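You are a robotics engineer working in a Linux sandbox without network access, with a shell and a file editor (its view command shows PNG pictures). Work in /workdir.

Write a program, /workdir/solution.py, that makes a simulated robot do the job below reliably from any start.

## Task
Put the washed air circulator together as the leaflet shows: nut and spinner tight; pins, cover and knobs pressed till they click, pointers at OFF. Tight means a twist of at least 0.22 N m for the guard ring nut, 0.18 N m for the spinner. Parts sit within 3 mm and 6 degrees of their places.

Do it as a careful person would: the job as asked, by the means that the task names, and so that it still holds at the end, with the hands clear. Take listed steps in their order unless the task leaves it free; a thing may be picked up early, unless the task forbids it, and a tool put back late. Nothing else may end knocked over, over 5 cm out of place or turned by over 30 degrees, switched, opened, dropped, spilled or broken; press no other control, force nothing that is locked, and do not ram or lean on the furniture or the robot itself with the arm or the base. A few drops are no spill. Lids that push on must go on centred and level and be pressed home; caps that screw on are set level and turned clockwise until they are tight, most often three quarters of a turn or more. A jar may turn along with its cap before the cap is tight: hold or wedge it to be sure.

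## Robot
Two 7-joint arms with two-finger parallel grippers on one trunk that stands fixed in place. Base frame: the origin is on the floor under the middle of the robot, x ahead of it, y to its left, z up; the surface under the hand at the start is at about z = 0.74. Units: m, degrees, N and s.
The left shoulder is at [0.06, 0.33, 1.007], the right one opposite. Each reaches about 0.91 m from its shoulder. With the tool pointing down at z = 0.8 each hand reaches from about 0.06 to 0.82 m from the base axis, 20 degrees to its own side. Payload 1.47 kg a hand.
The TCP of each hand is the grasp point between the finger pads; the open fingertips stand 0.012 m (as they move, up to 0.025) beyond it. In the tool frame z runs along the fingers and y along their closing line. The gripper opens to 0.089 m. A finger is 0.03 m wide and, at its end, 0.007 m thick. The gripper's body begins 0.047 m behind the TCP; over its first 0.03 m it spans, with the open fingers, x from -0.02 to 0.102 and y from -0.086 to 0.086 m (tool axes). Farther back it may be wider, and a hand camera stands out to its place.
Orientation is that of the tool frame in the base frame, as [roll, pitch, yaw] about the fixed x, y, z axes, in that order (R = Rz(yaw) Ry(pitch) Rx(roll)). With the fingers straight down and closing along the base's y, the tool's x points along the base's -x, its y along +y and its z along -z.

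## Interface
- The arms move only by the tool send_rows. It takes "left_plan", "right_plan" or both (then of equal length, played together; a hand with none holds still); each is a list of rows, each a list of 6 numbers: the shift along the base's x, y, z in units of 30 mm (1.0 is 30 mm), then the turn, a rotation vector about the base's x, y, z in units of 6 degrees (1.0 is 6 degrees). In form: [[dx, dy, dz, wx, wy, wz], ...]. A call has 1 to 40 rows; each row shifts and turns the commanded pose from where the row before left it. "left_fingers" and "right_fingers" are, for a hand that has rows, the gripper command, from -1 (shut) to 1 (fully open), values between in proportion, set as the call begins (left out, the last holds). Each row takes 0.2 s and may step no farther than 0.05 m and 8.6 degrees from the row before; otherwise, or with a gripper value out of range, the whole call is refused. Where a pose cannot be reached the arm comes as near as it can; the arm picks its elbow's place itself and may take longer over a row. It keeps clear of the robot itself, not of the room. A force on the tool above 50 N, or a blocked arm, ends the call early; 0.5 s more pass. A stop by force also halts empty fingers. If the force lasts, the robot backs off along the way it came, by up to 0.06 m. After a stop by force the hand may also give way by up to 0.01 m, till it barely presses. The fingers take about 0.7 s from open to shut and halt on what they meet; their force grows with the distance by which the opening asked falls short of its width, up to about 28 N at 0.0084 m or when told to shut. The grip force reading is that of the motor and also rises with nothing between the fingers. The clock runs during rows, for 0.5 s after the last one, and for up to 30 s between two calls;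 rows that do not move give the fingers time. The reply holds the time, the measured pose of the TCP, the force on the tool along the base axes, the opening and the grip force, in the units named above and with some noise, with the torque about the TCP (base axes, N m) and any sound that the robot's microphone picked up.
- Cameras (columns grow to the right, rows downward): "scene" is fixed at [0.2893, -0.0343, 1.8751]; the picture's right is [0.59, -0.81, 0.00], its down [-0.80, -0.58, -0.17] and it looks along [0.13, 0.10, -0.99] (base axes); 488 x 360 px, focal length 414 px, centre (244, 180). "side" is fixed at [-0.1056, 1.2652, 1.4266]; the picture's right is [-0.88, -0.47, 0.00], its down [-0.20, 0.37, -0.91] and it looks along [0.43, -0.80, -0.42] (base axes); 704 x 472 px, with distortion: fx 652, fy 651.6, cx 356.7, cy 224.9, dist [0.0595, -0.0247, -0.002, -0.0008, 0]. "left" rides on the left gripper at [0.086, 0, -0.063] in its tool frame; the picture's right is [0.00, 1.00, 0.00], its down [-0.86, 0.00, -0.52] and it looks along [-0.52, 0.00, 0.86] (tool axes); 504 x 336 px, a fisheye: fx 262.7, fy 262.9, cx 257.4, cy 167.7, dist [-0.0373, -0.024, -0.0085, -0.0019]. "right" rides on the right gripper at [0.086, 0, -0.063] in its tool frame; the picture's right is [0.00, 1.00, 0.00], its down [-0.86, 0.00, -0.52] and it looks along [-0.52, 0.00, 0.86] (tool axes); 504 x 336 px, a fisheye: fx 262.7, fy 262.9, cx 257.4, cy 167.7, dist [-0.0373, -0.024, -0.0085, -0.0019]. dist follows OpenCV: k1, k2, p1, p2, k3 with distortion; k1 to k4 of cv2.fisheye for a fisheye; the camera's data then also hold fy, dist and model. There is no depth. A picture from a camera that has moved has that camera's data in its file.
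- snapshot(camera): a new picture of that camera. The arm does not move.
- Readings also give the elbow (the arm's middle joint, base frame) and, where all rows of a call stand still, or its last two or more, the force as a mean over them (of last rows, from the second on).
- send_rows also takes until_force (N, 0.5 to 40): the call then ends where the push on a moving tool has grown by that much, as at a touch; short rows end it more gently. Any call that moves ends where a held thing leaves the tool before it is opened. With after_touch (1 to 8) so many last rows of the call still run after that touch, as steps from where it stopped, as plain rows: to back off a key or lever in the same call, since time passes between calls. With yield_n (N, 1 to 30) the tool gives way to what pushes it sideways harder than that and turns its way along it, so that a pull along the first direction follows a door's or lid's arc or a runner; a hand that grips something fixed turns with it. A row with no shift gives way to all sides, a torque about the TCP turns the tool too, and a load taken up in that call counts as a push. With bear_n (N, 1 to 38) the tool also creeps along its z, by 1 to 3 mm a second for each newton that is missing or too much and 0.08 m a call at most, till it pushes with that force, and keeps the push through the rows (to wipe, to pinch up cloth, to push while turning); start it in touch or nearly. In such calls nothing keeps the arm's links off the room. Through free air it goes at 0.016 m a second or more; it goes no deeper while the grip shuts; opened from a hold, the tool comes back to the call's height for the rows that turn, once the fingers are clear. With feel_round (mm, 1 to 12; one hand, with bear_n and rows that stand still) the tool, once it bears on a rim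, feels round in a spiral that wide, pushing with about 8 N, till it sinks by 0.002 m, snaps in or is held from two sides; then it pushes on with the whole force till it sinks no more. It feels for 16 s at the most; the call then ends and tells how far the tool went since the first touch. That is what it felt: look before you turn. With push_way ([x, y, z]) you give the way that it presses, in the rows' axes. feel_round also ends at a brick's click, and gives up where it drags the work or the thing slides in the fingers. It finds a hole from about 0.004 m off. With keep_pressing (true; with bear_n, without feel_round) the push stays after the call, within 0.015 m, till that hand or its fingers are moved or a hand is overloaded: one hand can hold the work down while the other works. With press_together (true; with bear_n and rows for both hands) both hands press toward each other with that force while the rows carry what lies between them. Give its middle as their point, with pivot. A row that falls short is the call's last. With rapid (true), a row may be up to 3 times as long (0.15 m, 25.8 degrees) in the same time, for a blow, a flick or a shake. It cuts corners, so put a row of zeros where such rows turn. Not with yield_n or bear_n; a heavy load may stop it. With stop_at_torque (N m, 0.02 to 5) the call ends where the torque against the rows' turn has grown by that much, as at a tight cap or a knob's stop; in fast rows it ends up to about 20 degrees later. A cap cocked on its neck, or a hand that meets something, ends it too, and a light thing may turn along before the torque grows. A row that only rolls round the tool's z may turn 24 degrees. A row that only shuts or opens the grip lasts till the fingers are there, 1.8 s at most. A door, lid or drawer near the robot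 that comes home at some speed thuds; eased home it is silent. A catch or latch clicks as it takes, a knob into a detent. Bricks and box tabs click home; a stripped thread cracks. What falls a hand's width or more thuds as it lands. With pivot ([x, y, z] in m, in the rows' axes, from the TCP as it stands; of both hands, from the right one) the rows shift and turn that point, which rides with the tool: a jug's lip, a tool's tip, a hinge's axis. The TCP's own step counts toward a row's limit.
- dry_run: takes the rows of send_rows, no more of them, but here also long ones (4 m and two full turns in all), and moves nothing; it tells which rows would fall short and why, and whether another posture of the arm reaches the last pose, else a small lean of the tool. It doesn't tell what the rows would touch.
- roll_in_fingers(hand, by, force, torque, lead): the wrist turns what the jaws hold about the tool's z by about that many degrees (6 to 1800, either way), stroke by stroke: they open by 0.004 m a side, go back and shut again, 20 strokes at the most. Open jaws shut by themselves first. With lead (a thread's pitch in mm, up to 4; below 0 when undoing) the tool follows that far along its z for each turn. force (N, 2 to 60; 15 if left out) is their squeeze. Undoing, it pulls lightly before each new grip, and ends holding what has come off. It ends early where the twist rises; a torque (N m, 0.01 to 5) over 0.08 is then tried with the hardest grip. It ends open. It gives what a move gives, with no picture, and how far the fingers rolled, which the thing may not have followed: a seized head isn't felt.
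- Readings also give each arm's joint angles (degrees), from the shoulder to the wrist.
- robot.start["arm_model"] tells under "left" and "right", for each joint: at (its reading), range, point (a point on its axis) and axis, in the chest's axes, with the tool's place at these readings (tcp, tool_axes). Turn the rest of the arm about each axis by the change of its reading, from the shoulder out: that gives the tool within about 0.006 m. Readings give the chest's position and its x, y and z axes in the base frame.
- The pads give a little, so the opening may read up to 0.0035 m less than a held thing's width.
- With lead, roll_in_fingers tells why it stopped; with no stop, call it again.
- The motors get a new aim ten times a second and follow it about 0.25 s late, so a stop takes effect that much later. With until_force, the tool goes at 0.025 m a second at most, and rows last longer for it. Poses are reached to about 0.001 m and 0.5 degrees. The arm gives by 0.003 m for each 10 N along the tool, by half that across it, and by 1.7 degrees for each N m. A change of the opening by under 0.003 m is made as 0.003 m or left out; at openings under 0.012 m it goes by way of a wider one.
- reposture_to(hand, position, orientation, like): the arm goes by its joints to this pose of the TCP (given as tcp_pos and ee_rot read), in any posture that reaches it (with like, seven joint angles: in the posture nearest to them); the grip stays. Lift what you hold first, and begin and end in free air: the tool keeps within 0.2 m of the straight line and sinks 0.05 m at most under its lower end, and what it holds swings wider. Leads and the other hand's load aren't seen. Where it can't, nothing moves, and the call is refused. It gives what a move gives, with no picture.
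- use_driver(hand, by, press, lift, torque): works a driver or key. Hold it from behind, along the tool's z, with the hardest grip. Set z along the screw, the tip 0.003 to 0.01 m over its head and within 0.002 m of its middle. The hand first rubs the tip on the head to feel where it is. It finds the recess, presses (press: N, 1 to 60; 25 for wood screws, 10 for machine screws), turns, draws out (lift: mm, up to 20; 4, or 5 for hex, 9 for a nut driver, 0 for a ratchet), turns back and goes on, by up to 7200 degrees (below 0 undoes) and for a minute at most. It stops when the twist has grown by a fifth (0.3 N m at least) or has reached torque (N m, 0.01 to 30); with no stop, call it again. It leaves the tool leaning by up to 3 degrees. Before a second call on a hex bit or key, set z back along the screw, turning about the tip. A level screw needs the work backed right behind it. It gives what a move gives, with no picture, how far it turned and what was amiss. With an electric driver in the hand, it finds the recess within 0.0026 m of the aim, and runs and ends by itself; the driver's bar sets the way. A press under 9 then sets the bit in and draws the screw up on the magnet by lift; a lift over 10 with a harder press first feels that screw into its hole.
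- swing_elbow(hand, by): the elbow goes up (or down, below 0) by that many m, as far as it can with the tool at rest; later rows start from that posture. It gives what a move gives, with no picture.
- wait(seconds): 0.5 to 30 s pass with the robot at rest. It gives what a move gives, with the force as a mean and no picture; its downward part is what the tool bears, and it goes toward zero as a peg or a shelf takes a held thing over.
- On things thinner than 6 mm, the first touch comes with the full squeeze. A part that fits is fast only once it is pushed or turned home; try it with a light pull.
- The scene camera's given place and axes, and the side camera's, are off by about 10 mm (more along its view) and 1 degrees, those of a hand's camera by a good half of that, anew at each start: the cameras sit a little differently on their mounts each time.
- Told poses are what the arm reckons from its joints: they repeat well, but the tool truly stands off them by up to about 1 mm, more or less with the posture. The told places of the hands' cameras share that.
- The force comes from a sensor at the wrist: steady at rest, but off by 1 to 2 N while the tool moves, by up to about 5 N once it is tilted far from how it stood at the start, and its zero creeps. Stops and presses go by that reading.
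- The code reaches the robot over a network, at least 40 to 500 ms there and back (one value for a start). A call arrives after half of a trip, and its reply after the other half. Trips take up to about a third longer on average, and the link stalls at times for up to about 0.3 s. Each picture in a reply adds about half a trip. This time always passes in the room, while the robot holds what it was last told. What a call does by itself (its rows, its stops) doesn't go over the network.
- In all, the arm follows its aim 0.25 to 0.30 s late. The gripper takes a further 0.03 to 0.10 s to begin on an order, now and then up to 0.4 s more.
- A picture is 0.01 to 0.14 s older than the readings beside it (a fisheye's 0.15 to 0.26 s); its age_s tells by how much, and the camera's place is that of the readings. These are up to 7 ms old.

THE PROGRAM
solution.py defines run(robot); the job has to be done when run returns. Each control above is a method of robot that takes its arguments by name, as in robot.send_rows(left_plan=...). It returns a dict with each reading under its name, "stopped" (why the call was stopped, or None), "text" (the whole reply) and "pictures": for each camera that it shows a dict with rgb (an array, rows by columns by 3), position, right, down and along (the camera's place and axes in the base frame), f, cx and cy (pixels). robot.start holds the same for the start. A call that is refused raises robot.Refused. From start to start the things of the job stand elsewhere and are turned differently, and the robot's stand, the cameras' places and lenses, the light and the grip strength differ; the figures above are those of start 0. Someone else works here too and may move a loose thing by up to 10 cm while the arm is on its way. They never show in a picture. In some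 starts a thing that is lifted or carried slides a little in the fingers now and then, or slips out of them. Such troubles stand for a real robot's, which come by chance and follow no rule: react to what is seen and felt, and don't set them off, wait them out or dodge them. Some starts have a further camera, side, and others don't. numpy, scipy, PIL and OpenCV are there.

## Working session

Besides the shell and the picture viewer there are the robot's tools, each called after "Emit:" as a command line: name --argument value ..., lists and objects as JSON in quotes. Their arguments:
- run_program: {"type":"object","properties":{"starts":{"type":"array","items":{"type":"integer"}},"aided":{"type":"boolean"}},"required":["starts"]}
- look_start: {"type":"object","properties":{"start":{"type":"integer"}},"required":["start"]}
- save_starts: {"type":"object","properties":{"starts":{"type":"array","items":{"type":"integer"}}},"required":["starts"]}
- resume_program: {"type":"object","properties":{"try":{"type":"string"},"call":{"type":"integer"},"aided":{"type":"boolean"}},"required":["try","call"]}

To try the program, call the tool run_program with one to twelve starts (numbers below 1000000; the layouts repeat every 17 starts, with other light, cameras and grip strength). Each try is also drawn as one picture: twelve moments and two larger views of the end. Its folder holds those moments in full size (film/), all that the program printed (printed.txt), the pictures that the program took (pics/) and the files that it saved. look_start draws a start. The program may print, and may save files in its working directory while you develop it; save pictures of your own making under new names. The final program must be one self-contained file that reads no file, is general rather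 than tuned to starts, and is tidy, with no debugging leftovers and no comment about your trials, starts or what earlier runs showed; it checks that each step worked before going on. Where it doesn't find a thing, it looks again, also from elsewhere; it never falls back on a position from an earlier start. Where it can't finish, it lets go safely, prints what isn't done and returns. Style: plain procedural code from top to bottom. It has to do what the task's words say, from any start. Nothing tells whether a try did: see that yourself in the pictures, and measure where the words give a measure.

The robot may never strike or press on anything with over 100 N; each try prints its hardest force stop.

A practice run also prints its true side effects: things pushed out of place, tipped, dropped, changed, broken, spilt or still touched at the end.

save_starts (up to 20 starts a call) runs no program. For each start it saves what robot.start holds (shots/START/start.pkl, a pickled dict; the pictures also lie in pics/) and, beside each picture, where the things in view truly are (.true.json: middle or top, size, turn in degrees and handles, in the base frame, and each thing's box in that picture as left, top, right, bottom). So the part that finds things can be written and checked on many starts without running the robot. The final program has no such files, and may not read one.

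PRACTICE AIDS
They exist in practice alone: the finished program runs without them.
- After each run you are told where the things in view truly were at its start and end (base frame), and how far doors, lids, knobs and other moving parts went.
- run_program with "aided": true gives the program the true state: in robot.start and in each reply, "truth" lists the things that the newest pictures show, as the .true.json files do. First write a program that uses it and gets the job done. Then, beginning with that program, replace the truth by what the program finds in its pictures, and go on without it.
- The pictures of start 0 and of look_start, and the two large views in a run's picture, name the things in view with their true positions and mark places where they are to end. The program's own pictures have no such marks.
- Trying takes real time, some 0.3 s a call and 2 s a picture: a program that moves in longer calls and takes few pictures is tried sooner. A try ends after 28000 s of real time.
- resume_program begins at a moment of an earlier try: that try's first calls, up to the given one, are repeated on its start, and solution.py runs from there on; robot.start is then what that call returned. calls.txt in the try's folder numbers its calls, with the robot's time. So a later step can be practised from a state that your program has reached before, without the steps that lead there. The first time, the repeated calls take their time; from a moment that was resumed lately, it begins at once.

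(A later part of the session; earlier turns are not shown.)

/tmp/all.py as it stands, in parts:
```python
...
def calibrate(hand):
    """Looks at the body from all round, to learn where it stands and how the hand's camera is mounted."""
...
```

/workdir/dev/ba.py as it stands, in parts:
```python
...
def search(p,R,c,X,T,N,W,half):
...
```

```bash
cd /workdir/runs; sed -n 1205,1224p 025_start2/log.txt | cut -c1-200; echo ...; sed -n 1256,1275p 025_start2/log.txt | cut -c1-200;  echo ...; sed -n 1459,1500p 025_start2/log.txt | cut -c1-420
```

```text
1655.0 #986       grip (0.4495 -0.1837 0.7798 s89 l0) (0.014, np.float64(0.018015921446990213)) crowd 0.5079551363339011 strain 0.019069803436663278
1662.5 #987     . send r 1 {'right_fingers': -0.5942360034461664} (0.4216 -0.2053 0.8279 s19 l22) F [-1.07, 0.26, -0.42] Tz -0.07 o 0.0183 q3 -3 q7 1 ey -0.331  
1664.8 #988     . repo r 0  (0.4496 -0.1833 0.8198 s88 l0) F [-0.8, 0.1, 0.0] Tz -0.04 o 0.0183 q3 -0 q7 -68 ey -0.304  
1666.0 #989     . send r 2  (0.4492 -0.1846 0.8197 s89 l0) F [-0.8, 0.2, -0.1] Tz -0.04 o 0.0183 q3 -0 q7 -68 ey -0.304  
1666.0 #989     > grasp right pin 3 0.014 0.0015 0.002
1668.0 #990      . send r 4 {'until_force': 6} (0.4498 -0.1834 0.8016 s88 l-0) F [-0.89, 0.43, 0.04] Tz -0.03 o 0.0183 q3 -0 q7 -68 ey -0.299  
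1669.2 #991      . send r 2  (0.4496 -0.1832 0.7998 s88 l-0) F [-0.8, -0.1, 0.2] Tz -0.03 o 0.0183 q3 -0 q7 -68 ey -0.299  
1670.5 #992      . send r 2  (0.4499 -0.1832 0.7978 s88 l-0) F [-0.8, 0.1, 0.2] Tz -0.03 o 0.0183 q3 -0 q7 -68 ey -0.298  
1671.7 #993      . send r 2  (0.4498 -0.1843 0.7958 s88 l-0) F [-0.8, 0.4, 0.2] Tz -0.03 o 0.0183 q3 -0 q7 -68 ey -0.298  
1672.9 #994      . send r 2  (0.4497 -0.1830 0.7939 s88 l-0) F [-1.0, 0.6, 0.3] Tz -0.03 o 0.0183 q3 -0 q7 -68 ey -0.297  
1674.1 #995      . send r 2  (0.4496 -0.1841 0.7917 s88 l-0) F [-1.0, 0.3, 0.3] Tz -0.03 o 0.0183 q3 -0 q7 -68 ey -0.297  
1675.4 #996      . send r 2  (0.4494 -0.1843 0.7898 s88 l-0) F [-0.4, 0.5, 0.1] Tz -0.04 o 0.0183 q3 -0 q7 -68 ey -0.296  
1676.6 #997      . send r 2  (0.4499 -0.1831 0.7877 s88 l-0) F [-0.8, 0.2, 0.0] Tz -0.04 o 0.0183 q3 -0 q7 -68 ey -0.295  
1677.8 #998      . send r 2  (0.4497 -0.1843 0.7859 s88 l-0) F [-1.1, 0.1, 0.0] Tz -0.03 o 0.0183 q3 -0 q7 -68 ey -0.295  
1679.0 #999      . send r 2  (0.4489 -0.1829 0.7839 s88 l-0) F [-1.1, 0.2, 0.0] Tz -0.04 o 0.0183 q3 -0 q7 -68 ey -0.294  
1680.3 #1000      . send r 2  (0.4498 -0.1842 0.7820 s88 l-0) F [-1.2, 0.3, -0.5] Tz -0.03 o 0.0183 q3 -0 q7 -68 ey -0.294  
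1681.5 #1001      . send r 2  (0.4497 -0.1831 0.7799 s88 l-0) F [-1.0, 0.2, 0.0] Tz -0.03 o 0.0183 q3 -0 q7 -68 ey -0.293  
1683.5 #1002      . send r 1 {'right_fingers': -1.0} (0.4498 -0.1833 0.7821 s88 l-0) F [-1.72, -0.04, 3.44] Tz -0.03 o 0.0 q3 -0 q7 -68 ey -0.294 stopped in row 1 (right hand): the held thing left the
1683.5 #1002      ! grasp Setback('the fingers did not close on the pin')
1683.5 #1002     ! lay_out Setback('the fingers did not close on the pin')
...
1716.8 #1025     > grasp right pin 3 0.014
1719.5 #1026      . send r 5 {'until_force': 6} (0.4363 -0.1940 0.7932 s-1 l57) F [-1.22, 0.38, 0.31] Tz -0.11 o 0.0224 q3 -0 q7 14 ey -0.183  
1720.7 #1027      . send r 2  (0.4362 -0.1939 0.7900 s-1 l57) F [-1.0, 0.3, 0.1] Tz -0.09 o 0.0224 q3 -0 q7 14 ey -0.180  
1721.9 #1028      . send r 2  (0.4364 -0.1938 0.7856 s-1 l57) F [-1.6, 0.1, -0.1] Tz -0.05 o 0.0224 q3 -0 q7 15 ey -0.178  
1723.2 #1029      . send r 2  (0.4359 -0.1939 0.7814 s-1 l57) F [-1.1, 0.3, 0.2] Tz -0.1 o 0.0224 q3 -0 q7 15 ey -0.175  
1724.5 #1030      . send r 2  (0.4361 -0.1941 0.7778 s-1 l57) F [-1.6, 0.3, 0.1] Tz -0.1 o 0.0224 q3 -0 q7 16 ey -0.173  
1725.8 #1031      . send r 2  (0.4365 -0.1940 0.7736 s-1 l57) F [-1.4, 0.4, -0.1] Tz -0.1 o 0.0224 q3 -0 q7 16 ey -0.170  
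1727.0 #1032      . send r 2  (0.4365 -0.1937 0.7719 s-1 l57) F [-1.2, 0.3, 0.3] Tz -0.09 o 0.0224 q3 -0 q7 16 ey -0.169  
1728.2 #1033      . send r 1 {'right_fingers': -1.0} (0.4365 -0.1936 0.7718 s-1 l57) F [-1.18, 0.25, 0.27] Tz -0.07 o 0.0136 q3 -0 q7 16 ey -0.169  
1728.2 #1033     > regard right
1728.2 #1034      fit pin moved [ 0.3 -0.2 -0. ] share 0.81 err [-0.9  0.7  0. ] true [0.459, -0.195, 0.751] yaw 89.0/178 tilt 91/90
1728.2 #1034       in hand [ 1.5  0.7 40.8] err [-0.9  0.7  0. ] true [0.459, -0.195, 0.751] yaw 89.0/178 tilt 91/90
1730.7 #1035     . send r 6  (0.4366 -0.1938 0.8022 s-1 l57) F [-1.1, 0.0, -0.1] Tz -0.06 o 0.0136 q3 0 q7 13 ey -0.189  
1730.7 #1035    > insert right 0.006 0.0025
1732.0 #1036     . send r 2  (0.4360 -0.1938 0.8320 s-1 l57) F [-1.3, 0.0, 0.0] Tz -0.07 o 0.0136 q3 1 q7 8 ey -0.212  
1735.3 #1038     . send r 6  (0.4585 -0.1989 0.8325 s5 l21) F [-0.9, 0.1, -0.1] Tz -0.06 o 0.0136 q3 -92 q7 -26 ey -0.203  
1739.3 #1039     . repo r 0  (0.4617 -0.2002 0.8321 s6 l15) F [-1.0, 0.4, 0.0] Tz -0.06 o 0.0136 q3 -3 q7 21 ey -0.318  
1741.6 #1040     . repo r 0  (0.4904 -0.2086 0.8328 s15 l-33) F [-0.6, 0.5, 0.1] Tz 0.02 o 0.0136 q3 2 q7 1 ey -0.281  
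1742.9 #1041     . send r 2  (0.4908 -0.2092 0.8063 s15 l-33) F [-0.7, 0.2, -0.1] Tz 0.0 o 0.0136 q3 -0 q7 0 ey -0.274  
1742.9 #1041     > regard right
...
1969.7 #1192     > regard right
1969.7 #1193      fit pin moved [ 0.1 -0.3  0. ] share 0.76 err [-0.1  0.8 -0.5] true [0.468, -0.215, 0.761] yaw -155.0/-90 tilt 0/0
1969.7 #1193       in hand [-23.9   0.1  38.4] err [-0.1  0.8 -0.5] true [0.468, -0.215, 0.761] yaw -155.0/-90 tilt 0/0
1972.2 #1194     . send r 6  (0.4618 -0.2143 0.8224 s-0 l40) F [-0.8, -0.2, -0.4] Tz -0.04 o 0.0136 q3 39 q7 142 ey -0.317  
1972.2 #1194    > insert right 0.003 0.0015
1975.0 #1195     . send r 8  (0.4616 -0.2146 1.0114 s-0 l40) F [-0.6, 0.1, 0.0] Tz -0.08 o 0.0136 q3 54 q7 141 ey -0.136  
1979.3 #1197     . send r 20  (0.6408 0.0728 1.0107 s35 l40) F [-1.0, 0.0, 0.0] Tz -0.11 o 0.0136 q3 101 q7 162 ey -0.173  
1979.3 #1197     ! insert Setback('the right arm was stopped on its way: out of reach')
1979.3 #1197    ! bring Setback('the right arm was stopped on its way: out of reach')
1979.3 #1197   ! fit_pin Setback('the right arm was stopped on its way: out of reach')
1979.3 #1197  > recover
1979.3 #1197   > put_back right
1981.0 #1198    . send r 4  (0.6391 0.0710 1.0216 s35 l41) F [-0.8, 0.3, 0.0] Tz -0.14 o 0.0136 q3 100 q7 162 ey -0.175  
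1981.0 #1198    ! put_back Setback('the right hand was stopped as it rose: None')
1981.0 #1198   ! recover Setback('the right hand was stopped as it rose: None')
1981.0 #1198  > recover
1981.0 #1198   > put_back right
1982.4 #1199    . send r 4  (0.6372 0.0701 1.0298 s35 l41) F [-1.1, 0.7, 0.0] Tz -0.19 o 0.0136 q3 99 q7 163 ey -0.178  
1982.4 #1199    ! put_back Setback('the right hand was stopped as it rose: None')
1982.4 #1199   ! recover Setback('the right hand was stopped as it rose: None')
1982.4 #1199  > recover
1982.4 #1199   > put_back right
1983.7 #1200    . send r 4  (0.6358 0.0693 1.0339 s35 l41) F [-0.9, 0.2, -0.3] Tz -0.14 o 0.0136 q3 98 q7 164 ey -0.180  
1983.7 #1200    ! put_back Setback('the right hand was stopped as it rose: None')
1983.7 #1200   ! recover Setback('the right hand was stopped as it rose: None')
1983.7 #1200  > recover
1983.7 #1200   > put_back right
1985.1 #1201    . send r 4  (0.6347 0.0681 1.0428 s35 l42) F [-0.8, 0.0, -0.5] Tz -0.11 o 0.0136 q3 94 q7 163 ey -0.181  
1985.1 #1201    ! put_back Setback('the right hand was stopped as it rose: None')
1985.1 #1201   ! recover Setback('the right hand was stopped as it rose: None')
1985.1 #1201  > recover
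1985.1 #1201   > put_back right
1986.2 #1202    . send r 4  (0.6339 0.0678 1.0437 s35 l41) F [-1.4, 0.3, -0.6] Tz -0.17 o 0.0136 q3 94 q7 163 ey -0.179  
1986.2 #1202    ! put_back Setback('the right hand was stopped as it rose: None')
1986.2 #1202   ! recover Setback('the right hand was stopped as it rose: None')
1986.2 #1202  > recover
1986.2 #1202   > put_back right
1987.2 #1203    . send r 4  (0.6331 0.0671 1.0460 s35 l42) F [-0.8, 0.5, -0.4] Tz -0.15 o 0.0136 q3 93 q7 163 ey -0.182  
1987.2 #1203    ! put_back Setback('the right hand was stopped as it rose: None')
1987.2 #1203   ! recover Setback('the right hand was stopped as it rose: None')
1991.9 #1204  . send r 40 {'until_force': 4} (0.6334 0.0673 0.9637 s35 l42) F [-0.8, 0.4, 0.3] Tz -0.11 o 0.0136 q3 93 q7 139 ey -0.108 stopped in row 19 (right hand): the force on the tool changed by as much as was asked; the commanded pose now lies on the row's line, as far along as  
1991.9 #1204  > let_go right
```

```bash
cd /workdir/runs; sed -n 1437,1459p 025_start2/log.txt | cut -c1-250; grep -E "^ *(1037|1196|1181|1182|1183)\b" 025_start2/calls.txt; for s in 0 1 2 3 4 5 7 8 9 12 14 16; do echo -n "$s: "; grep -c -i refus 025_start$s/calls.txt; done; head -3 025_start2/calls.txt
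```

```text
1939.0 #1174   > bring pin 3 0.003 0.0015
1939.0 #1174    choose pin 3 cost 1.34 right (0.4618 -0.2139 0.7920 s-0 l40) (0.6627 0.1708 0.9270 s45 l40)
1939.0 #1174    > locate right
1944.2 #1175     . repo r 0  (0.6027 0.0379 0.9867 s82 l37) F [-0.7, 0.2, -0.3] Tz -0.13 o 0.0888 q3 2 q7 -80 ey -0.263  
1945.4 #1176     . send r 2  (0.6028 0.0379 0.9868 s83 l37) F [-0.6, 0.3, -0.2] Tz -0.12 o 0.0888 q3 2 q7 -80 ey -0.263  
1950.1 #1178     . repo r 0  (0.5566 0.0977 0.9866 s-7 l37) F [-0.7, 0.1, -0.1] Tz -0.06 o 0.0888 q3 -1 q7 80 ey -0.211  
1951.3 #1179     . send r 2  (0.5565 0.0978 0.9867 s-8 l37) F [-0.5, 0.5, -0.2] Tz -0.1 o 0.0888 q3 -1 q7 80 ey -0.210  
1951.3 #1180     fit front guard moved [ 0.6 -1.2  0.2] share 0.56 err [-0.7  0.4  0.2] true [0.611, 0.089, 0.903] yaw -91.0/-91 tilt 0/0
1951.3 #1180    > pick right pin 3
1953.5 #1181     . send r 1 {'right_fingers': -0.5045045045045046} (0.5565 0.0978 0.9867 s-8 l37) F [-0.44, 0.56, -0.32] Tz -0.1 o 0.0216 q3 -1 q7 80 ey -0.210  
1956.2 #1182     . repo r 0  (0.4619 -0.2148 0.9665 s-0 l40) F [-0.5, 0.2, 0.0] Tz -0.07 o 0.0216 q3 0 q7 52 ey -0.354  
1958.5 #1183     . send r 7  (0.4620 -0.2128 0.8372 s-0 l40) F [-0.3, 0.4, -0.2] Tz -0.09 o 0.0216 q3 39 q7 139 ey -0.310  
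1958.5 #1184     fit pin 3 moved [-0.7  0.   0. ] share 1.00 err [-0.2  0.1  0.5] true [0.468, -0.214, 0.76] yaw -155.0/-90 tilt 0/0
1958.5 #1184     > grasp right pin 3 0.014
1961.1 #1185      . send r 5 {'until_force': 6} (0.4610 -0.2137 0.8143 s-0 l40) F [-0.42, 0.06, -0.06] Tz -0.06 o 0.0216 q3 39 q7 143 ey -0.320  
1962.3 #1186      . send r 2  (0.4610 -0.2138 0.8100 s-0 l40) F [-0.7, 0.6, 0.2] Tz -0.12 o 0.0216 q3 39 q7 144 ey -0.322  
1963.6 #1187      . send r 2  (0.4610 -0.2137 0.8061 s-0 l40) F [-0.7, 0.3, -0.1] Tz -0.09 o 0.0216 q3 40 q7 144 ey -0.324  
1964.8 #1188      . send r 2  (0.4610 -0.2139 0.8027 s-0 l40) F [-0.3, 0.2, 0.0] Tz -0.08 o 0.0216 q3 40 q7 145 ey -0.326  
1966.0 #1189      . send r 2  (0.4609 -0.2138 0.7984 s-0 l40) F [-0.5, 0.7, -0.2] Tz -0.13 o 0.0216 q3 40 q7 145 ey -0.328  
1967.3 #1190      . send r 2  (0.4611 -0.2139 0.7944 s-0 l40) F [-0.6, 0.2, -0.2] Tz -0.07 o 0.0216 q3 40 q7 146 ey -0.330  
1968.5 #1191      . send r 2  (0.4615 -0.2139 0.7917 s-0 l40) F [-0.6, 0.2, 0.0] Tz -0.08 o 0.0216 q3 40 q7 146 ey -0.331  
1969.7 #1192      . send r 1 {'right_fingers': -1.0} (0.4614 -0.2139 0.7918 s-0 l40) F [-0.65, 0.23, -0.09] Tz -0.08 o 0.0136 q3 40 q7 146 ey -0.331  
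1969.7 #1192     > regard right
1037 1735.3 s send_rows
1181 1956.2 s reposture_to
1182 1958.5 s send_rows
1183 1958.8 s snapshot
1196 1981.0 s send_rows
0: 0
1: 0
2: 0
3: 0
4: 0
5: 0
7: 0
8: 0
9: 0
12: 0
14: 0
16: 0
1 6.5 s reposture_to
2 7.7 s send_rows
3 9.5 s reposture_to
```

```bash
cd /workdir/runs; cat > ../dev/wild.py <<'EOF'
import re,sys,glob
for d in sorted(glob.glob(f'/workdir/runs/{sys.argv[1]}_start*'),key=lambda d:int(d.split('start')[1])):
    print(d.split('/')[-1]); last=0; was=False; step=''; prev=''
    for l in open(d+'/log.txt'):
        m=re.search(r'> (fit_\w+ .*|calibrate.*)',l)
        if m: step=m.group(1)
        m=re.search(r'#(\d+)',l)
        if not m: continue
        n=int(m.group(1)); q=re.search(r'q3 (-?\d+) q7 (-?\d+)',l)
        if q:
            wild=abs(int(q.group(1)))>25
            skipped=n>last+1 
            if skipped or (wild and not was): print('  ','REFUSED' if skipped else 'wild',step,'|',re.sub(r' F .* o ',' o ',prev.strip())[7:100],'|',re.sub(r' F .* o ',' o ',l.strip())[7:100]) if not (skipped and 'skip' in sys.argv) or wild else 0
            was=wild; prev=l
        last=n
EOF
python ../dev/wild.py 025 skip | cut -c1-230 | head -90
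```

```text
025_start0
   REFUSED fit_pin pin 1 | #659     . send r 2  (0.4546 -0.1582 0.8327 s54 l52) o 0.0137 q3 2 q7 4 ey -0.348 | #661     . send r 8  (0.3923 -0.1526 0.8335 s41 l4) o 0.0137 q3 -26 q7 154 ey -0.240
   REFUSED fit_pin pin 1 | #661     . send r 8  (0.3923 -0.1526 0.8335 s41 l4) o 0.0137 q3 -26 q7 154 ey -0.240 | #663     . send r 6  (0.3464 -0.1536 0.8334 s32 l-32) o 0.0137 q3 -43 q7 155 ey -0.134
   REFUSED fit_pin pin 1 | #663     . send r 6  (0.3464 -0.1536 0.8334 s32 l-32) o 0.0137 q3 -43 q7 155 ey -0.134 | #665     . send r 1  (0.3385 -0.1550 0.8326 s30 l-39) o 0.0137 q3 -42 q7 156 ey -0.129
   REFUSED fit_pin pin 3 | #1073     . send r 2  (0.5084 -0.1451 0.8310 s53 l57) o 0.0137 q3 2 q7 6 ey -0.348 | #1075     . send r 10  (0.4052 -0.2152 0.8316 s30 l1) o 0.0137 q3 -38 q7 151 ey -0.241
   REFUSED fit_pin pin 3 | #1075     . send r 10  (0.4052 -0.2152 0.8316 s30 l1) o 0.0137 q3 -38 q7 151 ey -0.241 | #1077     . send r 6  (0.3394 -0.2490 0.8316 s15 l-33) o 0.0137 q3 -50 q7 151 ey -0.170
025_start1
   wild fit_nut nut | 341    . send l 1 {'left_fingers': -1.0} (0.6193 0.0892 0.8723 s109 l-0) o 0.0496 q3 -2 q7 13 | 342    . send l 24 {'stop_at_torque': 0.12} (0.6195 0.0893 0.8713 s-155 l0) o 0.0496 q3 44 q7
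   wild fit_nut nut | 345    . send l 1 {'left_fingers': -1.0} (0.6191 0.0895 0.8721 s109 l-1) o 0.0499 q3 -3 q7 13 | 346    . send l 24 {'stop_at_torque': 0.12} (0.6189 0.0891 0.8710 s-155 l-0) o 0.0499 q3 44 q
   wild fit_nut nut | 349    . send l 1 {'left_fingers': -1.0} (0.6190 0.0893 0.8723 s109 l-1) o 0.0496 q3 -1 q7 13 | 350    . send l 24 {'stop_at_torque': 0.12} (0.6192 0.0893 0.8710 s-155 l0) o 0.0496 q3 44 q7
   wild fit_nut nut | 353    . send l 1 {'left_fingers': -1.0} (0.6192 0.0891 0.8718 s108 l-0) o 0.0484 q3 -1 q7 13 | 354    . send l 24 {'stop_at_torque': 0.12} (0.6193 0.0894 0.8709 s-155 l-0) o 0.0484 q3 45 q
   wild fit_nut nut | 357    . send l 1 {'left_fingers': -1.0} (0.6188 0.0896 0.8719 s108 l-1) o 0.0493 q3 -2 q7 13 | 358    . send l 24 {'stop_at_torque': 0.12} (0.6187 0.0891 0.8708 s-155 l-0) o 0.0493 q3 46 q
   wild fit_nut nut | 361    . send l 1 {'left_fingers': -1.0} (0.6190 0.0891 0.8719 s108 l-0) o 0.0499 q3 -1 q7 13 | 362    . send l 24 {'stop_at_torque': 0.12} (0.6192 0.0893 0.8710 s-156 l-0) o 0.0499 q3 44 q
   wild fit_nut nut | 365    . send l 1 {'left_fingers': -1.0} (0.6191 0.0888 0.8720 s108 l-0) o 0.0499 q3 -1 q7 13 | 366    . send l 24 {'stop_at_torque': 0.12} (0.6192 0.0895 0.8712 s-156 l-0) o 0.0499 q3 44 q
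   wild fit_nut nut | 369    . send l 1 {'left_fingers': -1.0} (0.6190 0.0889 0.8720 s108 l-0) o 0.0493 q3 -2 q7 13 | 370    . send l 40 {'stop_at_torque': 0.12} (0.6192 0.0894 0.8711 s-141 l-0) o 0.0493 q3 42 q
   wild fit_spinner spinner | 514    . send l 1 {'left_fingers': -1.0} (0.6185 0.0890 0.9205 s109 l-0) o 0.0295 q3 -2 q7 13 | 515    . send l 24 {'stop_at_torque': 0.12} (0.6188 0.0899 0.9193 s-156 l0) o 0.0295 q3 43 q7
   wild fit_spinner spinner | 518    . send l 1 {'left_fingers': -1.0} (0.6188 0.0889 0.9198 s109 l-0) o 0.0301 q3 -2 q7 13 | 519    . send l 24 {'stop_at_torque': 0.12} (0.6189 0.0896 0.9189 s-155 l-0) o 0.0301 q3 42 q
   wild fit_spinner spinner | 522    . send l 1 {'left_fingers': -1.0} (0.6188 0.0882 0.9200 s109 l-0) o 0.0301 q3 -4 q7 13 | 523    . send l 24 {'stop_at_torque': 0.12} (0.6191 0.0899 0.9190 s-155 l-0) o 0.0301 q3 42 q
   wild fit_spinner spinner | 526    . send l 1 {'left_fingers': -1.0} (0.6187 0.0892 0.9202 s109 l-0) o 0.0295 q3 -4 q7 13 | 527    . send l 24 {'stop_at_torque': 0.12} (0.6188 0.0898 0.9192 s-156 l0) o 0.0295 q3 40 q7
   wild fit_spinner spinner | 530    . send l 1 {'left_fingers': -1.0} (0.6187 0.0884 0.9205 s109 l-0) o 0.0291 q3 -4 q7 13 | 531    . send l 24 {'stop_at_torque': 0.12} (0.6202 0.0906 0.9196 s-155 l-0) o 0.0291 q3 40 q
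   wild fit_spinner spinner | 534    . send l 1 {'left_fingers': -1.0} (0.6199 0.0885 0.9199 s109 l-0) o 0.0295 q3 -4 q7 13 | 535    . send l 24 {'stop_at_torque': 0.12} (0.6205 0.0907 0.9188 s-155 l-0) o 0.0291 q3 40 q
   wild fit_spinner spinner | 538    . send l 1 {'left_fingers': -1.0} (0.6197 0.0894 0.9201 s109 l-0) o 0.0301 q3 -3 q7 13 | 539    . send l 24 {'stop_at_torque': 0.12} (0.6197 0.0902 0.9190 s-156 l-0) o 0.0295 q3 41 q
   wild fit_spinner spinner | 542    . send l 1 {'left_fingers': -1.0} (0.6195 0.0892 0.9199 s108 l-0) o 0.0301 q3 -5 q7 13 | 543    . send l 40 {'stop_at_torque': 0.12} (0.6199 0.0907 0.9191 s-141 l-0) o 0.0301 q3 37 q
025_start2
   wild fit_knob knob 2 | 194   . send l 1  (0.5141 0.0458 0.8474 s-106 l1) o 0.0344 q3 4 q7 -73 ey 0.254 | 195   . repo l 0  (0.4786 0.0673 0.8481 s-43 l34) o 0.0344 q3 49 q7 5 ey 0.333
   wild fit_nut nut | 336    . send l 1 {'left_fingers': -1.0} (0.6200 0.0898 0.8726 s109 l-0) o 0.05 q3 -1 q7 132  | 337    . send l 24 {'stop_at_torque': 0.12} (0.6200 0.0897 0.8718 s-155 l-0) o 0.0496 q3 44 q
   wild fit_nut nut | 340    . send l 1 {'left_fingers': -1.0} (0.6201 0.0898 0.8731 s108 l-0) o 0.05 q3 -1 q7 131  | 341    . send l 24 {'stop_at_torque': 0.12} (0.6199 0.0898 0.8720 s-156 l-0) o 0.05 q3 45 q7 
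   wild fit_nut nut | 344    . send l 1 {'left_fingers': -1.0} (0.6201 0.0895 0.8730 s108 l-0) o 0.0491 q3 -1 q7 13 | 345    . send l 24 {'stop_at_torque': 0.12} (0.6201 0.0899 0.8721 s-156 l-0) o 0.0491 q3 45 q
   wild fit_nut nut | 348    . send l 1 {'left_fingers': -1.0} (0.6199 0.0901 0.8726 s108 l0) o 0.0484 q3 -3 q7 130 | 349    . send l 24 {'stop_at_torque': 0.12} (0.6195 0.0897 0.8717 s-156 l0) o 0.0484 q3 45 q7
   wild fit_nut nut | 352    . send l 1 {'left_fingers': -1.0} (0.6200 0.0897 0.8729 s108 l-0) o 0.0491 q3 -3 q7 13 | 353    . send l 24 {'stop_at_torque': 0.12} (0.6199 0.0897 0.8721 s-156 l-0) o 0.0491 q3 45 q
   wild fit_nut nut | 356    . send l 1 {'left_fingers': -1.0} (0.6200 0.0898 0.8726 s108 l-0) o 0.05 q3 -1 q7 131  | 357    . send l 24 {'stop_at_torque': 0.12} (0.6198 0.0897 0.8717 s-156 l-0) o 0.0496 q3 45 q
   wild fit_nut nut | 360    . send l 1 {'left_fingers': -1.0} (0.6200 0.0894 0.8725 s108 l-0) o 0.05 q3 -3 q7 130  | 361    . send l 24 {'stop_at_torque': 0.12} (0.6200 0.0897 0.8717 s-156 l-0) o 0.05 q3 45 q7 
   wild fit_nut nut | 364    . send l 1 {'left_fingers': -1.0} (0.6201 0.0892 0.8722 s108 l-0) o 0.0491 q3 -3 q7 13 | 365    . send l 40 {'stop_at_torque': 0.12} (0.6199 0.0894 0.8715 s-139 l0) o 0.0491 q3 42 q7
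   wild fit_spinner spinner | 501    . send l 1 {'left_fingers': -1.0} (0.6193 0.0891 0.9203 s109 l0) o 0.0293 q3 -2 q7 131 | 502    . send l 24 {'stop_at_torque': 0.12} (0.6193 0.0894 0.9193 s-155 l0) o 0.0293 q3 42 q7
   wild fit_spinner spinner | 505    . send l 1 {'left_fingers': -1.0} (0.6193 0.0889 0.9200 s109 l-0) o 0.0293 q3 -3 q7 13 | 506    . send l 24 {'stop_at_torque': 0.12} (0.6196 0.0892 0.9193 s-155 l0) o 0.0293 q3 43 q7
   wild fit_spinner spinner | 509    . send l 1 {'left_fingers': -1.0} (0.6191 0.0887 0.9204 s109 l0) o 0.0295 q3 -1 q7 132 | 510    . send l 24 {'stop_at_torque': 0.12} (0.6196 0.0893 0.9195 s-156 l0) o 0.0295 q3 43 q7
   wild fit_spinner spinner | 513    . send l 1 {'left_fingers': -1.0} (0.6194 0.0886 0.9204 s109 l0) o 0.03 q3 -1 q7 132 e | 514    . send l 24 {'stop_at_torque': 0.12} (0.6200 0.0895 0.9193 s-156 l0) o 0.03 q3 43 q7 -
   wild fit_spinner spinner | 517    . send l 1 {'left_fingers': -1.0} (0.6189 0.0891 0.9206 s109 l-0) o 0.03 q3 -4 q7 131  | 518    . send l 24 {'stop_at_torque': 0.12} (0.6192 0.0892 0.9193 s-155 l-0) o 0.0295 q3 42 q
   wild fit_spinner spinner | 521    . send l 1 {'left_fingers': -1.0} (0.6193 0.0883 0.9199 s109 l-0) o 0.0293 q3 -2 q7 13 | 522    . send l 24 {'stop_at_torque': 0.12} (0.6199 0.0895 0.9193 s-155 l-0) o 0.0293 q3 42 q
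   wild fit_spinner spinner | 525    . send l 1 {'left_fingers': -1.0} (0.6194 0.0885 0.9203 s109 l0) o 0.0293 q3 -1 q7 132 | 526    . send l 24 {'stop_at_torque': 0.12} (0.6198 0.0895 0.9194 s-156 l-0) o 0.0293 q3 43 q
   wild fit_spinner spinner | 529    . send l 1 {'left_fingers': -1.0} (0.6193 0.0887 0.9205 s109 l-0) o 0.0295 q3 -4 q7 13 | 530    . send l 40 {'stop_at_torque': 0.12} (0.6195 0.0896 0.9196 s-143 l0) o 0.0295 q3 40 q7
   REFUSED fit_pin pin 3 | #1036     . send r 2  (0.4360 -0.1938 0.8320 s-1 l57) o 0.0136 q3 1 q7 8 ey -0.212 | #1038     . send r 6  (0.4585 -0.1989 0.8325 s5 l21) o 0.0136 q3 -92 q7 -26 ey -0.203
   wild fit_pin pin 3 | #1182     . repo r 0  (0.4619 -0.2148 0.9665 s-0 l40) o 0.0216 q3 0 q7 52 ey -0.354 | #1183     . send r 7  (0.4620 -0.2128 0.8372 s-0 l40) o 0.0216 q3 39 q7 139 ey -0.310
   REFUSED fit_pin pin 3 | #1195     . send r 8  (0.4616 -0.2146 1.0114 s-0 l40) o 0.0136 q3 54 q7 141 ey -0.136 | #1197     . send r 20  (0.6408 0.0728 1.0107 s35 l40) o 0.0136 q3 101 q7 162 ey -0.173
025_start3
   wild fit_nut nut | 350    . send l 1 {'left_fingers': -1.0} (0.7178 0.1448 0.8723 s116 l-0) o 0.0496 q3 -1 q7 13 | 351    . send l 24 {'stop_at_torque': 0.12} (0.7178 0.1450 0.8713 s-148 l-0) o 0.0496 q3 40 q
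   wild fit_nut nut | 354    . send l 1 {'left_fingers': -1.0} (0.7177 0.1450 0.8724 s116 l-0) o 0.0493 q3 -2 q7 13 | 355    . send l 24 {'stop_at_torque': 0.12} (0.7176 0.1448 0.8715 s-148 l-0) o 0.0487 q3 40 q
   wild fit_nut nut | 358    . send l 1 {'left_fingers': -1.0} (0.7179 0.1448 0.8719 s116 l-0) o 0.0487 q3 -4 q7 13 | 359    . send l 24 {'stop_at_torque': 0.12} (0.7181 0.1450 0.8712 s-148 l-0) o 0.0487 q3 38 q
   wild fit_nut nut | 362    . send l 1 {'left_fingers': -1.0} (0.7183 0.1443 0.8719 s116 l-0) o 0.0496 q3 -3 q7 13 | 363    . send l 24 {'stop_at_torque': 0.12} (0.7183 0.1454 0.8709 s-148 l-0) o 0.0496 q3 39 q
   wild fit_nut nut | 366    . send l 1 {'left_fingers': -1.0} (0.7179 0.1451 0.8726 s116 l-0) o 0.0499 q3 -5 q7 13 | 367    . send l 24 {'stop_at_torque': 0.12} (0.7177 0.1447 0.8717 s-148 l-0) o 0.0499 q3 40 q
   wild fit_nut nut | 370    . send l 1 {'left_fingers': -1.0} (0.7181 0.1445 0.8723 s116 l-0) o 0.0496 q3 -4 q7 13 | 371    . send l 24 {'stop_at_torque': 0.12} (0.7181 0.1452 0.8713 s-148 l-0) o 0.0496 q3 39 q
   wild fit_nut nut | 374    . send l 1 {'left_fingers': -1.0} (0.7177 0.1447 0.8726 s116 l-0) o 0.0493 q3 -3 q7 13 | 375    . send l 24 {'stop_at_torque': 0.12} (0.7179 0.1450 0.8715 s-148 l-0) o 0.0487 q3 39 q
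   wild fit_nut nut | 378    . send l 1 {'left_fingers': -1.0} (0.7179 0.1448 0.8723 s116 l-0) o 0.0487 q3 -3 q7 13 | 379    . send l 40 {'stop_at_torque': 0.12} (0.7177 0.1449 0.8710 s-133 l-0) o 0.0487 q3 37 q
   wild fit_spinner spinner | 513    . send l 1 {'left_fingers': -1.0} (0.7175 0.1453 0.9201 s116 l-0) o 0.0299 q3 -4 q7 13 | 514    . send l 24 {'stop_at_torque': 0.12} (0.7170 0.1445 0.9195 s-148 l-0) o 0.0299 q3 40 q
   wild fit_spinner spinner | 517    . send l 1 {'left_fingers': -1.0} (0.7178 0.1454 0.9197 s116 l-0) o 0.0296 q3 -1 q7 13 | 518    . send l 24 {'stop_at_torque': 0.12} (0.7174 0.1448 0.9188 s-148 l-0) o 0.0296 q3 39 q
   wild fit_spinner spinner | 521    . send l 1 {'left_fingers': -1.0} (0.7173 0.1455 0.9206 s116 l-0) o 0.0293 q3 -2 q7 13 | 522    . send l 24 {'stop_at_torque': 0.12} (0.7172 0.1447 0.9196 s-148 l-0) o 0.0293 q3 39 q
   wild fit_spinner spinner | 525    . send l 1 {'left_fingers': -1.0} (0.7174 0.1455 0.9202 s116 l0) o 0.0293 q3 -4 q7 131 | 526    . send l 24 {'stop_at_torque': 0.12} (0.7177 0.1456 0.9193 s-148 l-0) o 0.0293 q3 39 q
   wild fit_spinner spinner | 529    . send l 1 {'left_fingers': -1.0} (0.7182 0.1457 0.9200 s116 l-0) o 0.0296 q3 -2 q7 13 | 530    . send l 24 {'stop_at_torque': 0.12} (0.7184 0.1461 0.9193 s-148 l-0) o 0.0296 q3 38 q
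   wild fit_spinner spinner | 533    . send l 1 {'left_fingers': -1.0} (0.7184 0.1454 0.9201 s116 l-0) o 0.0299 q3 -1 q7 13 | 534    . send l 24 {'stop_at_torque': 0.12} (0.7183 0.1460 0.9190 s-148 l-0) o 0.0299 q3 39 q
   wild fit_spinner spinner | 537    . send l 1 {'left_fingers': -1.0} (0.7180 0.1457 0.9200 s116 l-0) o 0.0299 q3 -3 q7 13 | 538    . send l 24 {'stop_at_torque': 0.12} (0.7182 0.1458 0.9193 s-148 l-1) o 0.0296 q3 40 q
   wild fit_spinner spinner | 541    . send l 1 {'left_fingers': -1.0} (0.7183 0.1455 0.9204 s116 l-0) o 0.0293 q3 -1 q7 13 | 542    . send l 40 {'stop_at_torque': 0.12} (0.7184 0.1461 0.9194 s-133 l-0) o 0.0293 q3 37 q
025_start4
   wild fit_nut nut | 381    . send l 1 {'left_fingers': -1.0} (0.6204 0.0894 0.8724 s109 l0) o 0.0495 q3 -2 q7 131 | 382    . send l 24 {'stop_at_torque': 0.12} (0.6206 0.0903 0.8716 s-156 l-0) o 0.0495 q3 46 q
   wild fit_nut nut | 385    . send l 1 {'left_fingers': -1.0} (0.6208 0.0883 0.8723 s109 l0) o 0.0502 q3 -2 q7 131 | 386    . send l 24 {'stop_at_torque': 0.12} (0.6217 0.0910 0.8715 s-155 l-0) o 0.0502 q3 44 q
   wild fit_nut nut | 389    . send l 1 {'left_fingers': -1.0} (0.6207 0.0892 0.8729 s109 l-0) o 0.0495 q3 -1 q7 13 | 390    . send l 24 {'stop_at_torque': 0.12} (0.6212 0.0904 0.8719 s-155 l-0) o 0.0492 q3 44 q
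   wild fit_nut nut | 393    . send l 1 {'left_fingers': -1.0} (0.6209 0.0887 0.8723 s109 l0) o 0.0485 q3 -3 q7 131 | 394    . send l 24 {'stop_at_torque': 0.12} (0.6215 0.0906 0.8712 s-155 l-0) o 0.0485 q3 45 q
   wild fit_nut nut | 397    . send l 1 {'left_fingers': -1.0} (0.6206 0.0890 0.8725 s109 l0) o 0.0492 q3 -3 q7 131 | 398    . send l 24 {'stop_at_torque': 0.12} (0.6210 0.0902 0.8715 s-155 l-0) o 0.0492 q3 45 q
   wild fit_nut nut | 401    . send l 1 {'left_fingers': -1.0} (0.6209 0.0889 0.8725 s109 l0) o 0.0495 q3 -2 q7 131 | 402    . send l 24 {'stop_at_torque': 0.12} (0.6211 0.0903 0.8716 s-155 l-0) o 0.0495 q3 45 q
   wild fit_nut nut | 405    . send l 1 {'left_fingers': -1.0} (0.6209 0.0885 0.8731 s109 l0) o 0.0502 q3 -2 q7 131 | 406    . send l 24 {'stop_at_torque': 0.12} (0.6216 0.0902 0.8721 s-155 l0) o 0.0502 q3 44 q7
   wild fit_nut nut | 409    . send l 1 {'left_fingers': -1.0} (0.6206 0.0891 0.8729 s109 l0) o 0.0492 q3 -2 q7 131 | 410    . send l 40 {'stop_at_torque': 0.12} (0.6206 0.0901 0.8719 s-141 l0) o 0.0492 q3 42 q7
   wild fit_spinner spinner | 545    . send l 1 {'left_fingers': -1.0} (0.6207 0.0893 0.9201 s109 l-0) o 0.03 q3 -1 q7 132  | 546    . send l 24 {'stop_at_torque': 0.12} (0.6211 0.0901 0.9192 s-155 l-0) o 0.0297 q3 42 q
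   wild fit_spinner spinner | 549    . send l 1 {'left_fingers': -1.0} (0.6208 0.0894 0.9201 s109 l-0) o 0.03 q3 -2 q7 131  | 550    . send l 24 {'stop_at_torque': 0.12} (0.6213 0.0902 0.9192 s-156 l-0) o 0.03 q3 43 q7 
   wild fit_spinner spinner | 553    . send l 1 {'left_fingers': -1.0} (0.6205 0.0896 0.9203 s108 l-0) o 0.0297 q3 -1 q7 13 | 554    . send l 24 {'stop_at_torque': 0.12} (0.6207 0.0902 0.9193 s-155 l-0) o 0.0297 q3 43 q
   wild fit_spinner spinner | 557    . send l 1 {'left_fingers': -1.0} (0.6208 0.0897 0.9206 s108 l-0) o 0.029 q3 -2 q7 131 | 558    . send l 24 {'stop_at_torque': 0.12} (0.6207 0.0899 0.9195 s-155 l-0) o 0.0287 q3 42 q
   wild fit_spinner spinner | 561    . send l 1 {'left_fingers': -1.0} (0.6209 0.0893 0.9203 s109 l-0) o 0.0297 q3 -2 q7 13 | 562    . send l 24 {'stop_at_torque': 0.12} (0.6212 0.0904 0.9192 s-156 l-0) o 0.0297 q3 44 q
   wild fit_spinner spinner | 565    . send l 1 {'left_fingers': -1.0} (0.6207 0.0898 0.9205 s108 l-0) o 0.03 q3 -3 q7 131  | 566    . send l 24 {'stop_at_torque': 0.12} (0.6206 0.0900 0.9196 s-155 l-0) o 0.03 q3 43 q7 
   wild fit_spinner spinner | 569    . send l 1 {'left_fingers': -1.0} (0.6206 0.0897 0.9202 s108 l-0) o 0.03 q3 -1 q7 131  | 570    . send l 24 {'stop_at_torque': 0.12} (0.6208 0.0900 0.9192 s-156 l-0) o 0.03 q3 43 q7 
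   wild fit_spinner spinner | 573    . send l 1 {'left_fingers': -1.0} (0.6208 0.0895 0.9208 s108 l-0) o 0.0297 q3 -2 q7 13 | 574    . send l 40 {'stop_at_torque': 0.12} (0.6208 0.0902 0.9196 s-141 l-0) o 0.0297 q3 40 q
   wild fit_pin pin 3 | #1232     . repo r 0  (0.4653 -0.2132 0.9671 s-1 l40) o 0.0224 q3 2 q7 55 ey -0.351 | #1233     . send r 7  (0.4666 -0.2128 0.8361 s-1 l40) o 0.0224 q3 33 q7 136 ey -0.314
025_start5
   wild fit_nut nut | 329    . send l 1 {'left_fingers': -1.0} (0.6705 0.1397 0.8721 s115 l-0) o 0.0492 q3 -0 q7 13 | 330    . send l 24 {'stop_at_torque': 0.12} (0.6701 0.1391 0.8712 s-149 l-0) o 0.0489 q3 46 q
   wild fit_nut nut | 333    . send l 1 {'left_fingers': -1.0} (0.6697 0.1395 0.8718 s115 l-0) o 0.0495 q3 -0 q7 13 | 334    . send l 24 {'stop_at_torque': 0.12} (0.6695 0.1387 0.8711 s-150 l-0) o 0.0495 q3 44 q
   wild fit_nut nut | 337    . send l 1 {'left_fingers': -1.0} (0.6698 0.1396 0.8719 s115 l-0) o 0.0501 q3 -2 q7 13 | 338    . send l 24 {'stop_at_torque': 0.12} (0.6692 0.1387 0.8709 s-149 l0) o 0.0501 q3 46 q7
   wild fit_nut nut | 341    . send l 1 {'left_fingers': -1.0} (0.6696 0.1395 0.8722 s115 l-0) o 0.0495 q3 -1 q7 13 | 342    . send l 24 {'stop_at_torque': 0.12} (0.6694 0.1388 0.8715 s-149 l-0) o 0.0495 q3 46 q
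   wild fit_nut nut | 345    . send l 1 {'left_fingers': -1.0} (0.6697 0.1398 0.8720 s115 l-0) o 0.0489 q3 -0 q7 13 | 346    . send l 24 {'stop_at_torque': 0.12} (0.6693 0.1388 0.8711 s-150 l-0) o 0.0489 q3 46 q
   wild fit_nut nut | 349    . send l 1 {'left_fingers': -1.0} (0.6696 0.1398 0.8722 s115 l-0) o 0.0489 q3 -0 q7 13 | 350    . send l 24 {'stop_at_torque': 0.12} (0.6693 0.1388 0.8715 s-150 l-0) o 0.0489 q3 45 q
   wild fit_nut nut | 353    . send l 1 {'left_fingers': -1.0} (0.6699 0.1394 0.8721 s114 l-0) o 0.0495 q3 -2 q7 13 | 354    . send l 24 {'stop_at_torque': 0.12} (0.6694 0.1390 0.8709 s-150 l-0) o 0.0495 q3 46 q
   wild fit_nut nut | 357    . send l 1 {'left_fingers': -1.0} (0.6696 0.1393 0.8717 s115 l-0) o 0.0501 q3 -0 q7 13 | 358    . send l 40 {'stop_at_torque': 0.12} (0.6695 0.1388 0.8705 s-135 l-0) o 0.0501 q3 44 q
   wild fit_spinner spinner | 508    . send l 1 {'left_fingers': -1.0} (0.6694 0.1396 0.9206 s114 l0) o 0.03 q3 -2 q7 131 e | 509    . send l 24 {'stop_at_torque': 0.12} (0.6692 0.1390 0.9194 s-150 l0) o 0.0297 q3 44 q7
   wild fit_spinner spinner | 512    . send l 1 {'left_fingers': -1.0} (0.6694 0.1391 0.9202 s115 l-0) o 0.0291 q3 -3 q7 13 | #513    . send l 24 {'stop_at_torque': 0.12} (0.6695 0.1392 0.9196 s-150 l-0) o 0.0291 q3 43 Exception ignored on flushing sys.stdout:
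BrokenPipeError: [Errno 32] Broken pipe
```

```bash
cd /workdir/runs; grep -n -v " \. " 025_start5/log.txt | sed -n '/fit_pin pin 3/,$p' | grep -v "fit pin moved\|> regard\|! fit_pin\|! stand_up\|! bring" | cut -c1-190 | head -120
```

```text
1079:1681.8 #880  > fit_pin pin 3
1080:1681.8 #880   > find pin 3
1081:1681.8 #880    > survey right 0
1088:1692.8 #888     fit tray moved [1.6 0.3 0. ] share 0.72 err [0.6 0.4 0. ] true [0.641, -0.145, 0.75] yaw -90.0/-90 tilt 0/0
1089:1692.8 #888      seen cover(-80,-147) pin 3(-129,-386)
1090:1692.8 #888   > study_pins pin 3
1097:1708.9 #897      pin 3 err [-0.2 -0.2  0. ] true [0.526, -0.236, 0.751] yaw 46.0/133 tilt 91/90
1098:1708.9 #897   > stand_up pin 3
1099:1708.9 #897    choose pin 3 cost 18.13 right (0.5127 -0.2222 0.7729 s-47 l52) (0.5404 -0.2446 0.7867 s30 l-38)
1100:1708.9 #897    > lay_out pin 3
1101:1708.9 #897     > any_grip right pin 3
1102:1708.9 #897       grip (0.5222 -0.2294 0.7815 s68 l-30) (0.014, np.float64(0.022564553940840348)) crowd 0.7841487745332961 strain 0.37856966420383364
1108:1724.1 #902     > grasp right pin 3 0.014 0.0015 0.002
1122:1743.4 #915      ! grasp Setback('the fingers did not close on the pin')
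1123:1743.4 #915     ! lay_out Setback('the fingers did not close on the pin')
1126:1743.4 #915  > recover
1129:1747.5 #917  > fit_pin pin 3
1130:1747.5 #917   > find pin 3
1131:1747.5 #917    > survey right 0
1137:1758.1 #924     fit tray moved [0.5 0.1 0. ] share 0.76 err [-0.3  0.3  0. ] true [0.641, -0.145, 0.75] yaw -90.0/-90 tilt 0/0
1138:1758.1 #924      seen cover(-80,-147) pin 3(-126,-392)
1139:1758.1 #924   > study_pins pin 3
1146:1774.0 #933      pin 3 err [0.6 0.6 0. ] true [0.529, -0.241, 0.751] yaw 38.0/126 tilt 91/90
1147:1774.0 #933   > stand_up pin 3
1148:1774.0 #933    choose pin 3 cost 14.84 right (0.5183 -0.2249 0.7729 s-54 l52) (0.5404 -0.2445 0.7867 s30 l-38)
1149:1774.0 #933    > lay_out pin 3
1150:1774.0 #933     > any_grip right pin 3
1151:1774.0 #933       grip (0.5264 -0.2444 0.7718 s61 l0) (0.027, np.float64(0.03269712065205063)) crowd 0.7313865518646998 strain 0.004625453590293256
1155:1787.1 #936     > grasp right pin 3 0.027 0.0015 0.002
1182:1827.4 #962     > let_go right
1186:1832.6 #965    > study_pins pin 3
1195:1849.4 #976       pin 3 err [-0.2 -0.2  0. ] true [0.618, -0.213, 0.751] yaw 104.0/-168 tilt 91/90
1196:1849.4 #976    choose pin 3 cost 0.95 right (0.5967 -0.2176 0.7718 s12 l57) (0.5416 -0.2500 0.7890 s15 l-33)
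1197:1849.4 #976    > pick right pin 3
1201:1856.3 #980     fit pin 3 moved [-0.7 -0.4  0. ] share 0.91 err [-0.9 -0.6  0. ] true [0.618, -0.213, 0.751] yaw 104.0/-168 tilt 91/90
1202:1856.3 #980     > grasp right pin 3 0.014
1213:1869.4 #989       in hand [ 1.6  0.1 40.2] err [-0.9 -0.7 -0. ] true [0.618, -0.213, 0.751] yaw 104.0/-168 tilt 91/90
1215:1872.4 #990    > insert right 0.006 0.0025
1224:1880.9 #995       in hand [ 2.  -0.3 40.8] err [ 0.5  0.3 -1. ] true [0.521, -0.256, 0.786] yaw 43.0/-255 tilt 2/1
1233:1893.2 #1003    > let_go right
1237:1898.4 #1006   > study_pins pin 3
1246:1915.2 #1017      pin 3 err [0.4 0.1 0.5] true [0.522, -0.255, 0.76] yaw 43.0/-90 tilt 0/0
1247:1915.2 #1017   > bring pin 3 0.003 0.0015
1248:1915.2 #1017    choose pin 3 cost 1.74 right (0.5112 -0.2550 0.7896 s0 l56) (0.7110 0.2149 0.9246 s44 l56)
1249:1915.2 #1017    > locate right
1254:1928.3 #1023     fit front guard moved [-0.3 -0.   1.2] share 0.65 err [ 0.1 -0.2  1.2] true [0.659, 0.139, 0.903] yaw -91.0/-91 tilt 0/0
1255:1928.3 #1023    > pick right pin 3
1260:1938.3 #1028     fit pin 3 moved [-0.9 -0.4  0. ] share 1.00 err [-0.6 -0.3  0.5] true [0.522, -0.255, 0.76] yaw 43.0/-90 tilt 0/0
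1261:1938.3 #1028     > grasp right pin 3 0.014
1272:1951.2 #1037       in hand [-29.7   0.2  32.5] err [-0.7 -0.8 -0.5] true [0.522, -0.255, 0.761] yaw 43.0/-90 tilt 0/0
1274:1954.1 #1038    > insert right 0.003 0.0015
1282:1965.8 #1043       in hand [-29.7   0.2  32.5] err [-0.2 -1.1 -0.1] true [0.719, 0.223, 0.911] yaw 86.0/-46 tilt 0/0
1294:1976.8 #1051       in hand [-29.7   0.2  32.5] err [ 0.1 -0.8 -0.1] true [0.719, 0.223, 0.899] yaw 86.0/-46 tilt 1/1
1295:1976.8 #1051     > caught right
1324:2018.0 #1079     > caught right
1356:2062.3 #1110     > caught right
1387:2105.4 #1140     > caught right
1391:2110.3 #1143     ! insert Setback('the pin did not go into its place')
1394:2110.3 #1143  > recover
1395:2110.3 #1143   > put_back right
1404:2130.3 #1152    > let_go right
1408:2135.4 #1155  > fit_pin pin 3
1409:2135.4 #1155   > find pin 3
1410:2135.4 #1155    > survey right 0
1417:2148.0 #1163     fit tray moved [0.7 0.3 0. ] share 0.83 err [0.4 0.6 0. ] true [0.641, -0.145, 0.75] yaw -90.0/-90 tilt 0/0
1418:2148.0 #1163      seen cover(-79,-147) pin 3(-140,-396)
1419:2148.0 #1163   > study_pins pin 3
1426:2164.1 #1172      pin 3 err [ 0.1 -0.   0.5] true [0.522, -0.255, 0.76] yaw 44.0/-90 tilt 0/0
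1427:2164.1 #1172   > bring pin 3 0.003 0.0015
1428:2164.1 #1172    choose pin 3 cost 1.74 right (0.5109 -0.2551 0.7896 s0 l56) (0.7108 0.2148 0.9246 s44 l56)
1429:2164.1 #1172    > locate right
1434:2177.1 #1178     fit front guard moved [ 0.3 -0.3  0.9] share 0.69 err [ 0.4 -0.5  0.9] true [0.659, 0.139, 0.903] yaw -91.0/-91 tilt 0/0
1435:2177.1 #1178    > pick right pin 3
1440:2186.8 #1183     fit pin 3 moved [-0.7 -0.3  0. ] share 0.82 err [-0.7 -0.3  0.5] true [0.522, -0.255, 0.76] yaw 44.0/-90 tilt 0/0
1441:2186.8 #1183     > grasp right pin 3 0.014
1453:2201.6 #1193       in hand [-28.8   0.2  33.2] err [-0.5 -0.1 -0.5] true [0.522, -0.255, 0.761] yaw 44.0/-90 tilt 0/0
1455:2204.5 #1194    > insert right 0.003 0.0015
1463:2215.7 #1199       in hand [-28.8   0.2  33.2] err [-0.4 -1.  -0.6] true [0.72, 0.222, 0.912] yaw 87.0/-46 tilt 0/0
1474:2225.2 #1206       in hand [-28.8   0.2  33.2] err [-0.6 -0.2 -0.3] true [0.72, 0.222, 0.899] yaw 87.0/-46 tilt 1/1
1475:2225.2 #1206     > caught right
1502:2263.0 #1232     > caught right
1530:2301.5 #1259     > caught right
1557:2338.8 #1285     > caught right
1561:2343.5 #1288     ! insert Setback('the pin did not go into its place')
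1564:2343.5 #1288  > recover
1565:2343.5 #1288   > put_back right
1580:2370.9 #1303    > let_go right
1584:2375.9 #1306  > fit_pin pin 3
1585:2375.9 #1306   > find pin 3
1586:2375.9 #1306    > survey right 0
1593:2387.4 #1314     fit tray moved [0.4 0.5 0. ] share 0.70 err [0.1 0.6 0. ] true [0.641, -0.145, 0.75] yaw -90.0/-90 tilt 0/0
1594:2387.4 #1314      seen cover(-79,-147) pin 3(-140,-396)
1595:2387.4 #1314   > study_pins pin 3
1602:2403.1 #1323      pin 3 err [0.1 0.7 0.5] true [0.522, -0.255, 0.76] yaw 44.0/-90 tilt 0/0
1603:2403.1 #1323   > bring pin 3 0.003 0.0015
1604:2403.1 #1323    choose pin 3 cost 1.74 right (0.5109 -0.2543 0.7896 s0 l56) (0.7112 0.2144 0.9246 s44 l56)
1605:2403.1 #1323    > locate right
1610:2415.8 #1329     fit front guard moved [ 0.7 -0.6  1.5] share 0.74 err [ 0.1 -0.2  1.5] true [0.66, 0.138, 0.903] yaw -91.0/-91 tilt 0/0
1611:2415.8 #1329    > pick right pin 3
1615:2424.1 #1333     fit pin 3 moved [-0.5 -0.2  0. ] share 1.00 err [-0.5  0.6  0.5] true [0.522, -0.255, 0.76] yaw 44.0/-90 tilt 0/0
1616:2424.1 #1333     > grasp right pin 3 0.014
1628:2438.5 #1343       in hand [-28.6   0.1  32.8] err [-0.7 -0.3 -0.5] true [0.522, -0.254, 0.761] yaw 44.0/-90 tilt 2/0
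1630:2441.3 #1344    > insert right 0.003 0.0015
1638:2452.5 #1349       in hand [-28.6   0.1  32.8] err [-0.2 -0.2  0.2] true [0.72, 0.222, 0.912] yaw 88.0/-46 tilt 2/0
1649:2462.0 #1356       in hand [-28.6   0.1  32.8] err [-0.  -0.6 -0.6] true [0.719, 0.223, 0.9] yaw 88.0/-46 tilt 2/1
1650:2462.0 #1356     > caught right
1678:2501.7 #1383     > caught right
1707:2541.8 #1411     > caught right
1739:2586.7 #1442     > caught right
1743:2591.6 #1445     ! insert Setback('the pin did not go into its place')
1746:2591.6 #1445  > recover
1747:2591.6 #1445   > put_back right
1756:2611.6 #1454    > let_go right
1760:2616.6 #1457  > fit_pin pin 3
1761:2616.6 #1457   > find pin 3
1762:2616.6 #1457    > survey right 0
1769:2627.6 #1465     fit tray moved [0.9 0.3 0. ] share 0.83 err [0.5 0.8 0. ] true [0.641, -0.145, 0.75] yaw -90.0/-90 tilt 0/0
1770:2627.6 #1465      seen cover(-81,-145) pin 3(-145,-394)
1771:2627.6 #1465   > study_pins pin 3
1778:2643.1 #1474      pin 3 err [-0.1  0.2  0.5] true [0.522, -0.255, 0.76] yaw 46.0/-90 tilt 0/0
```

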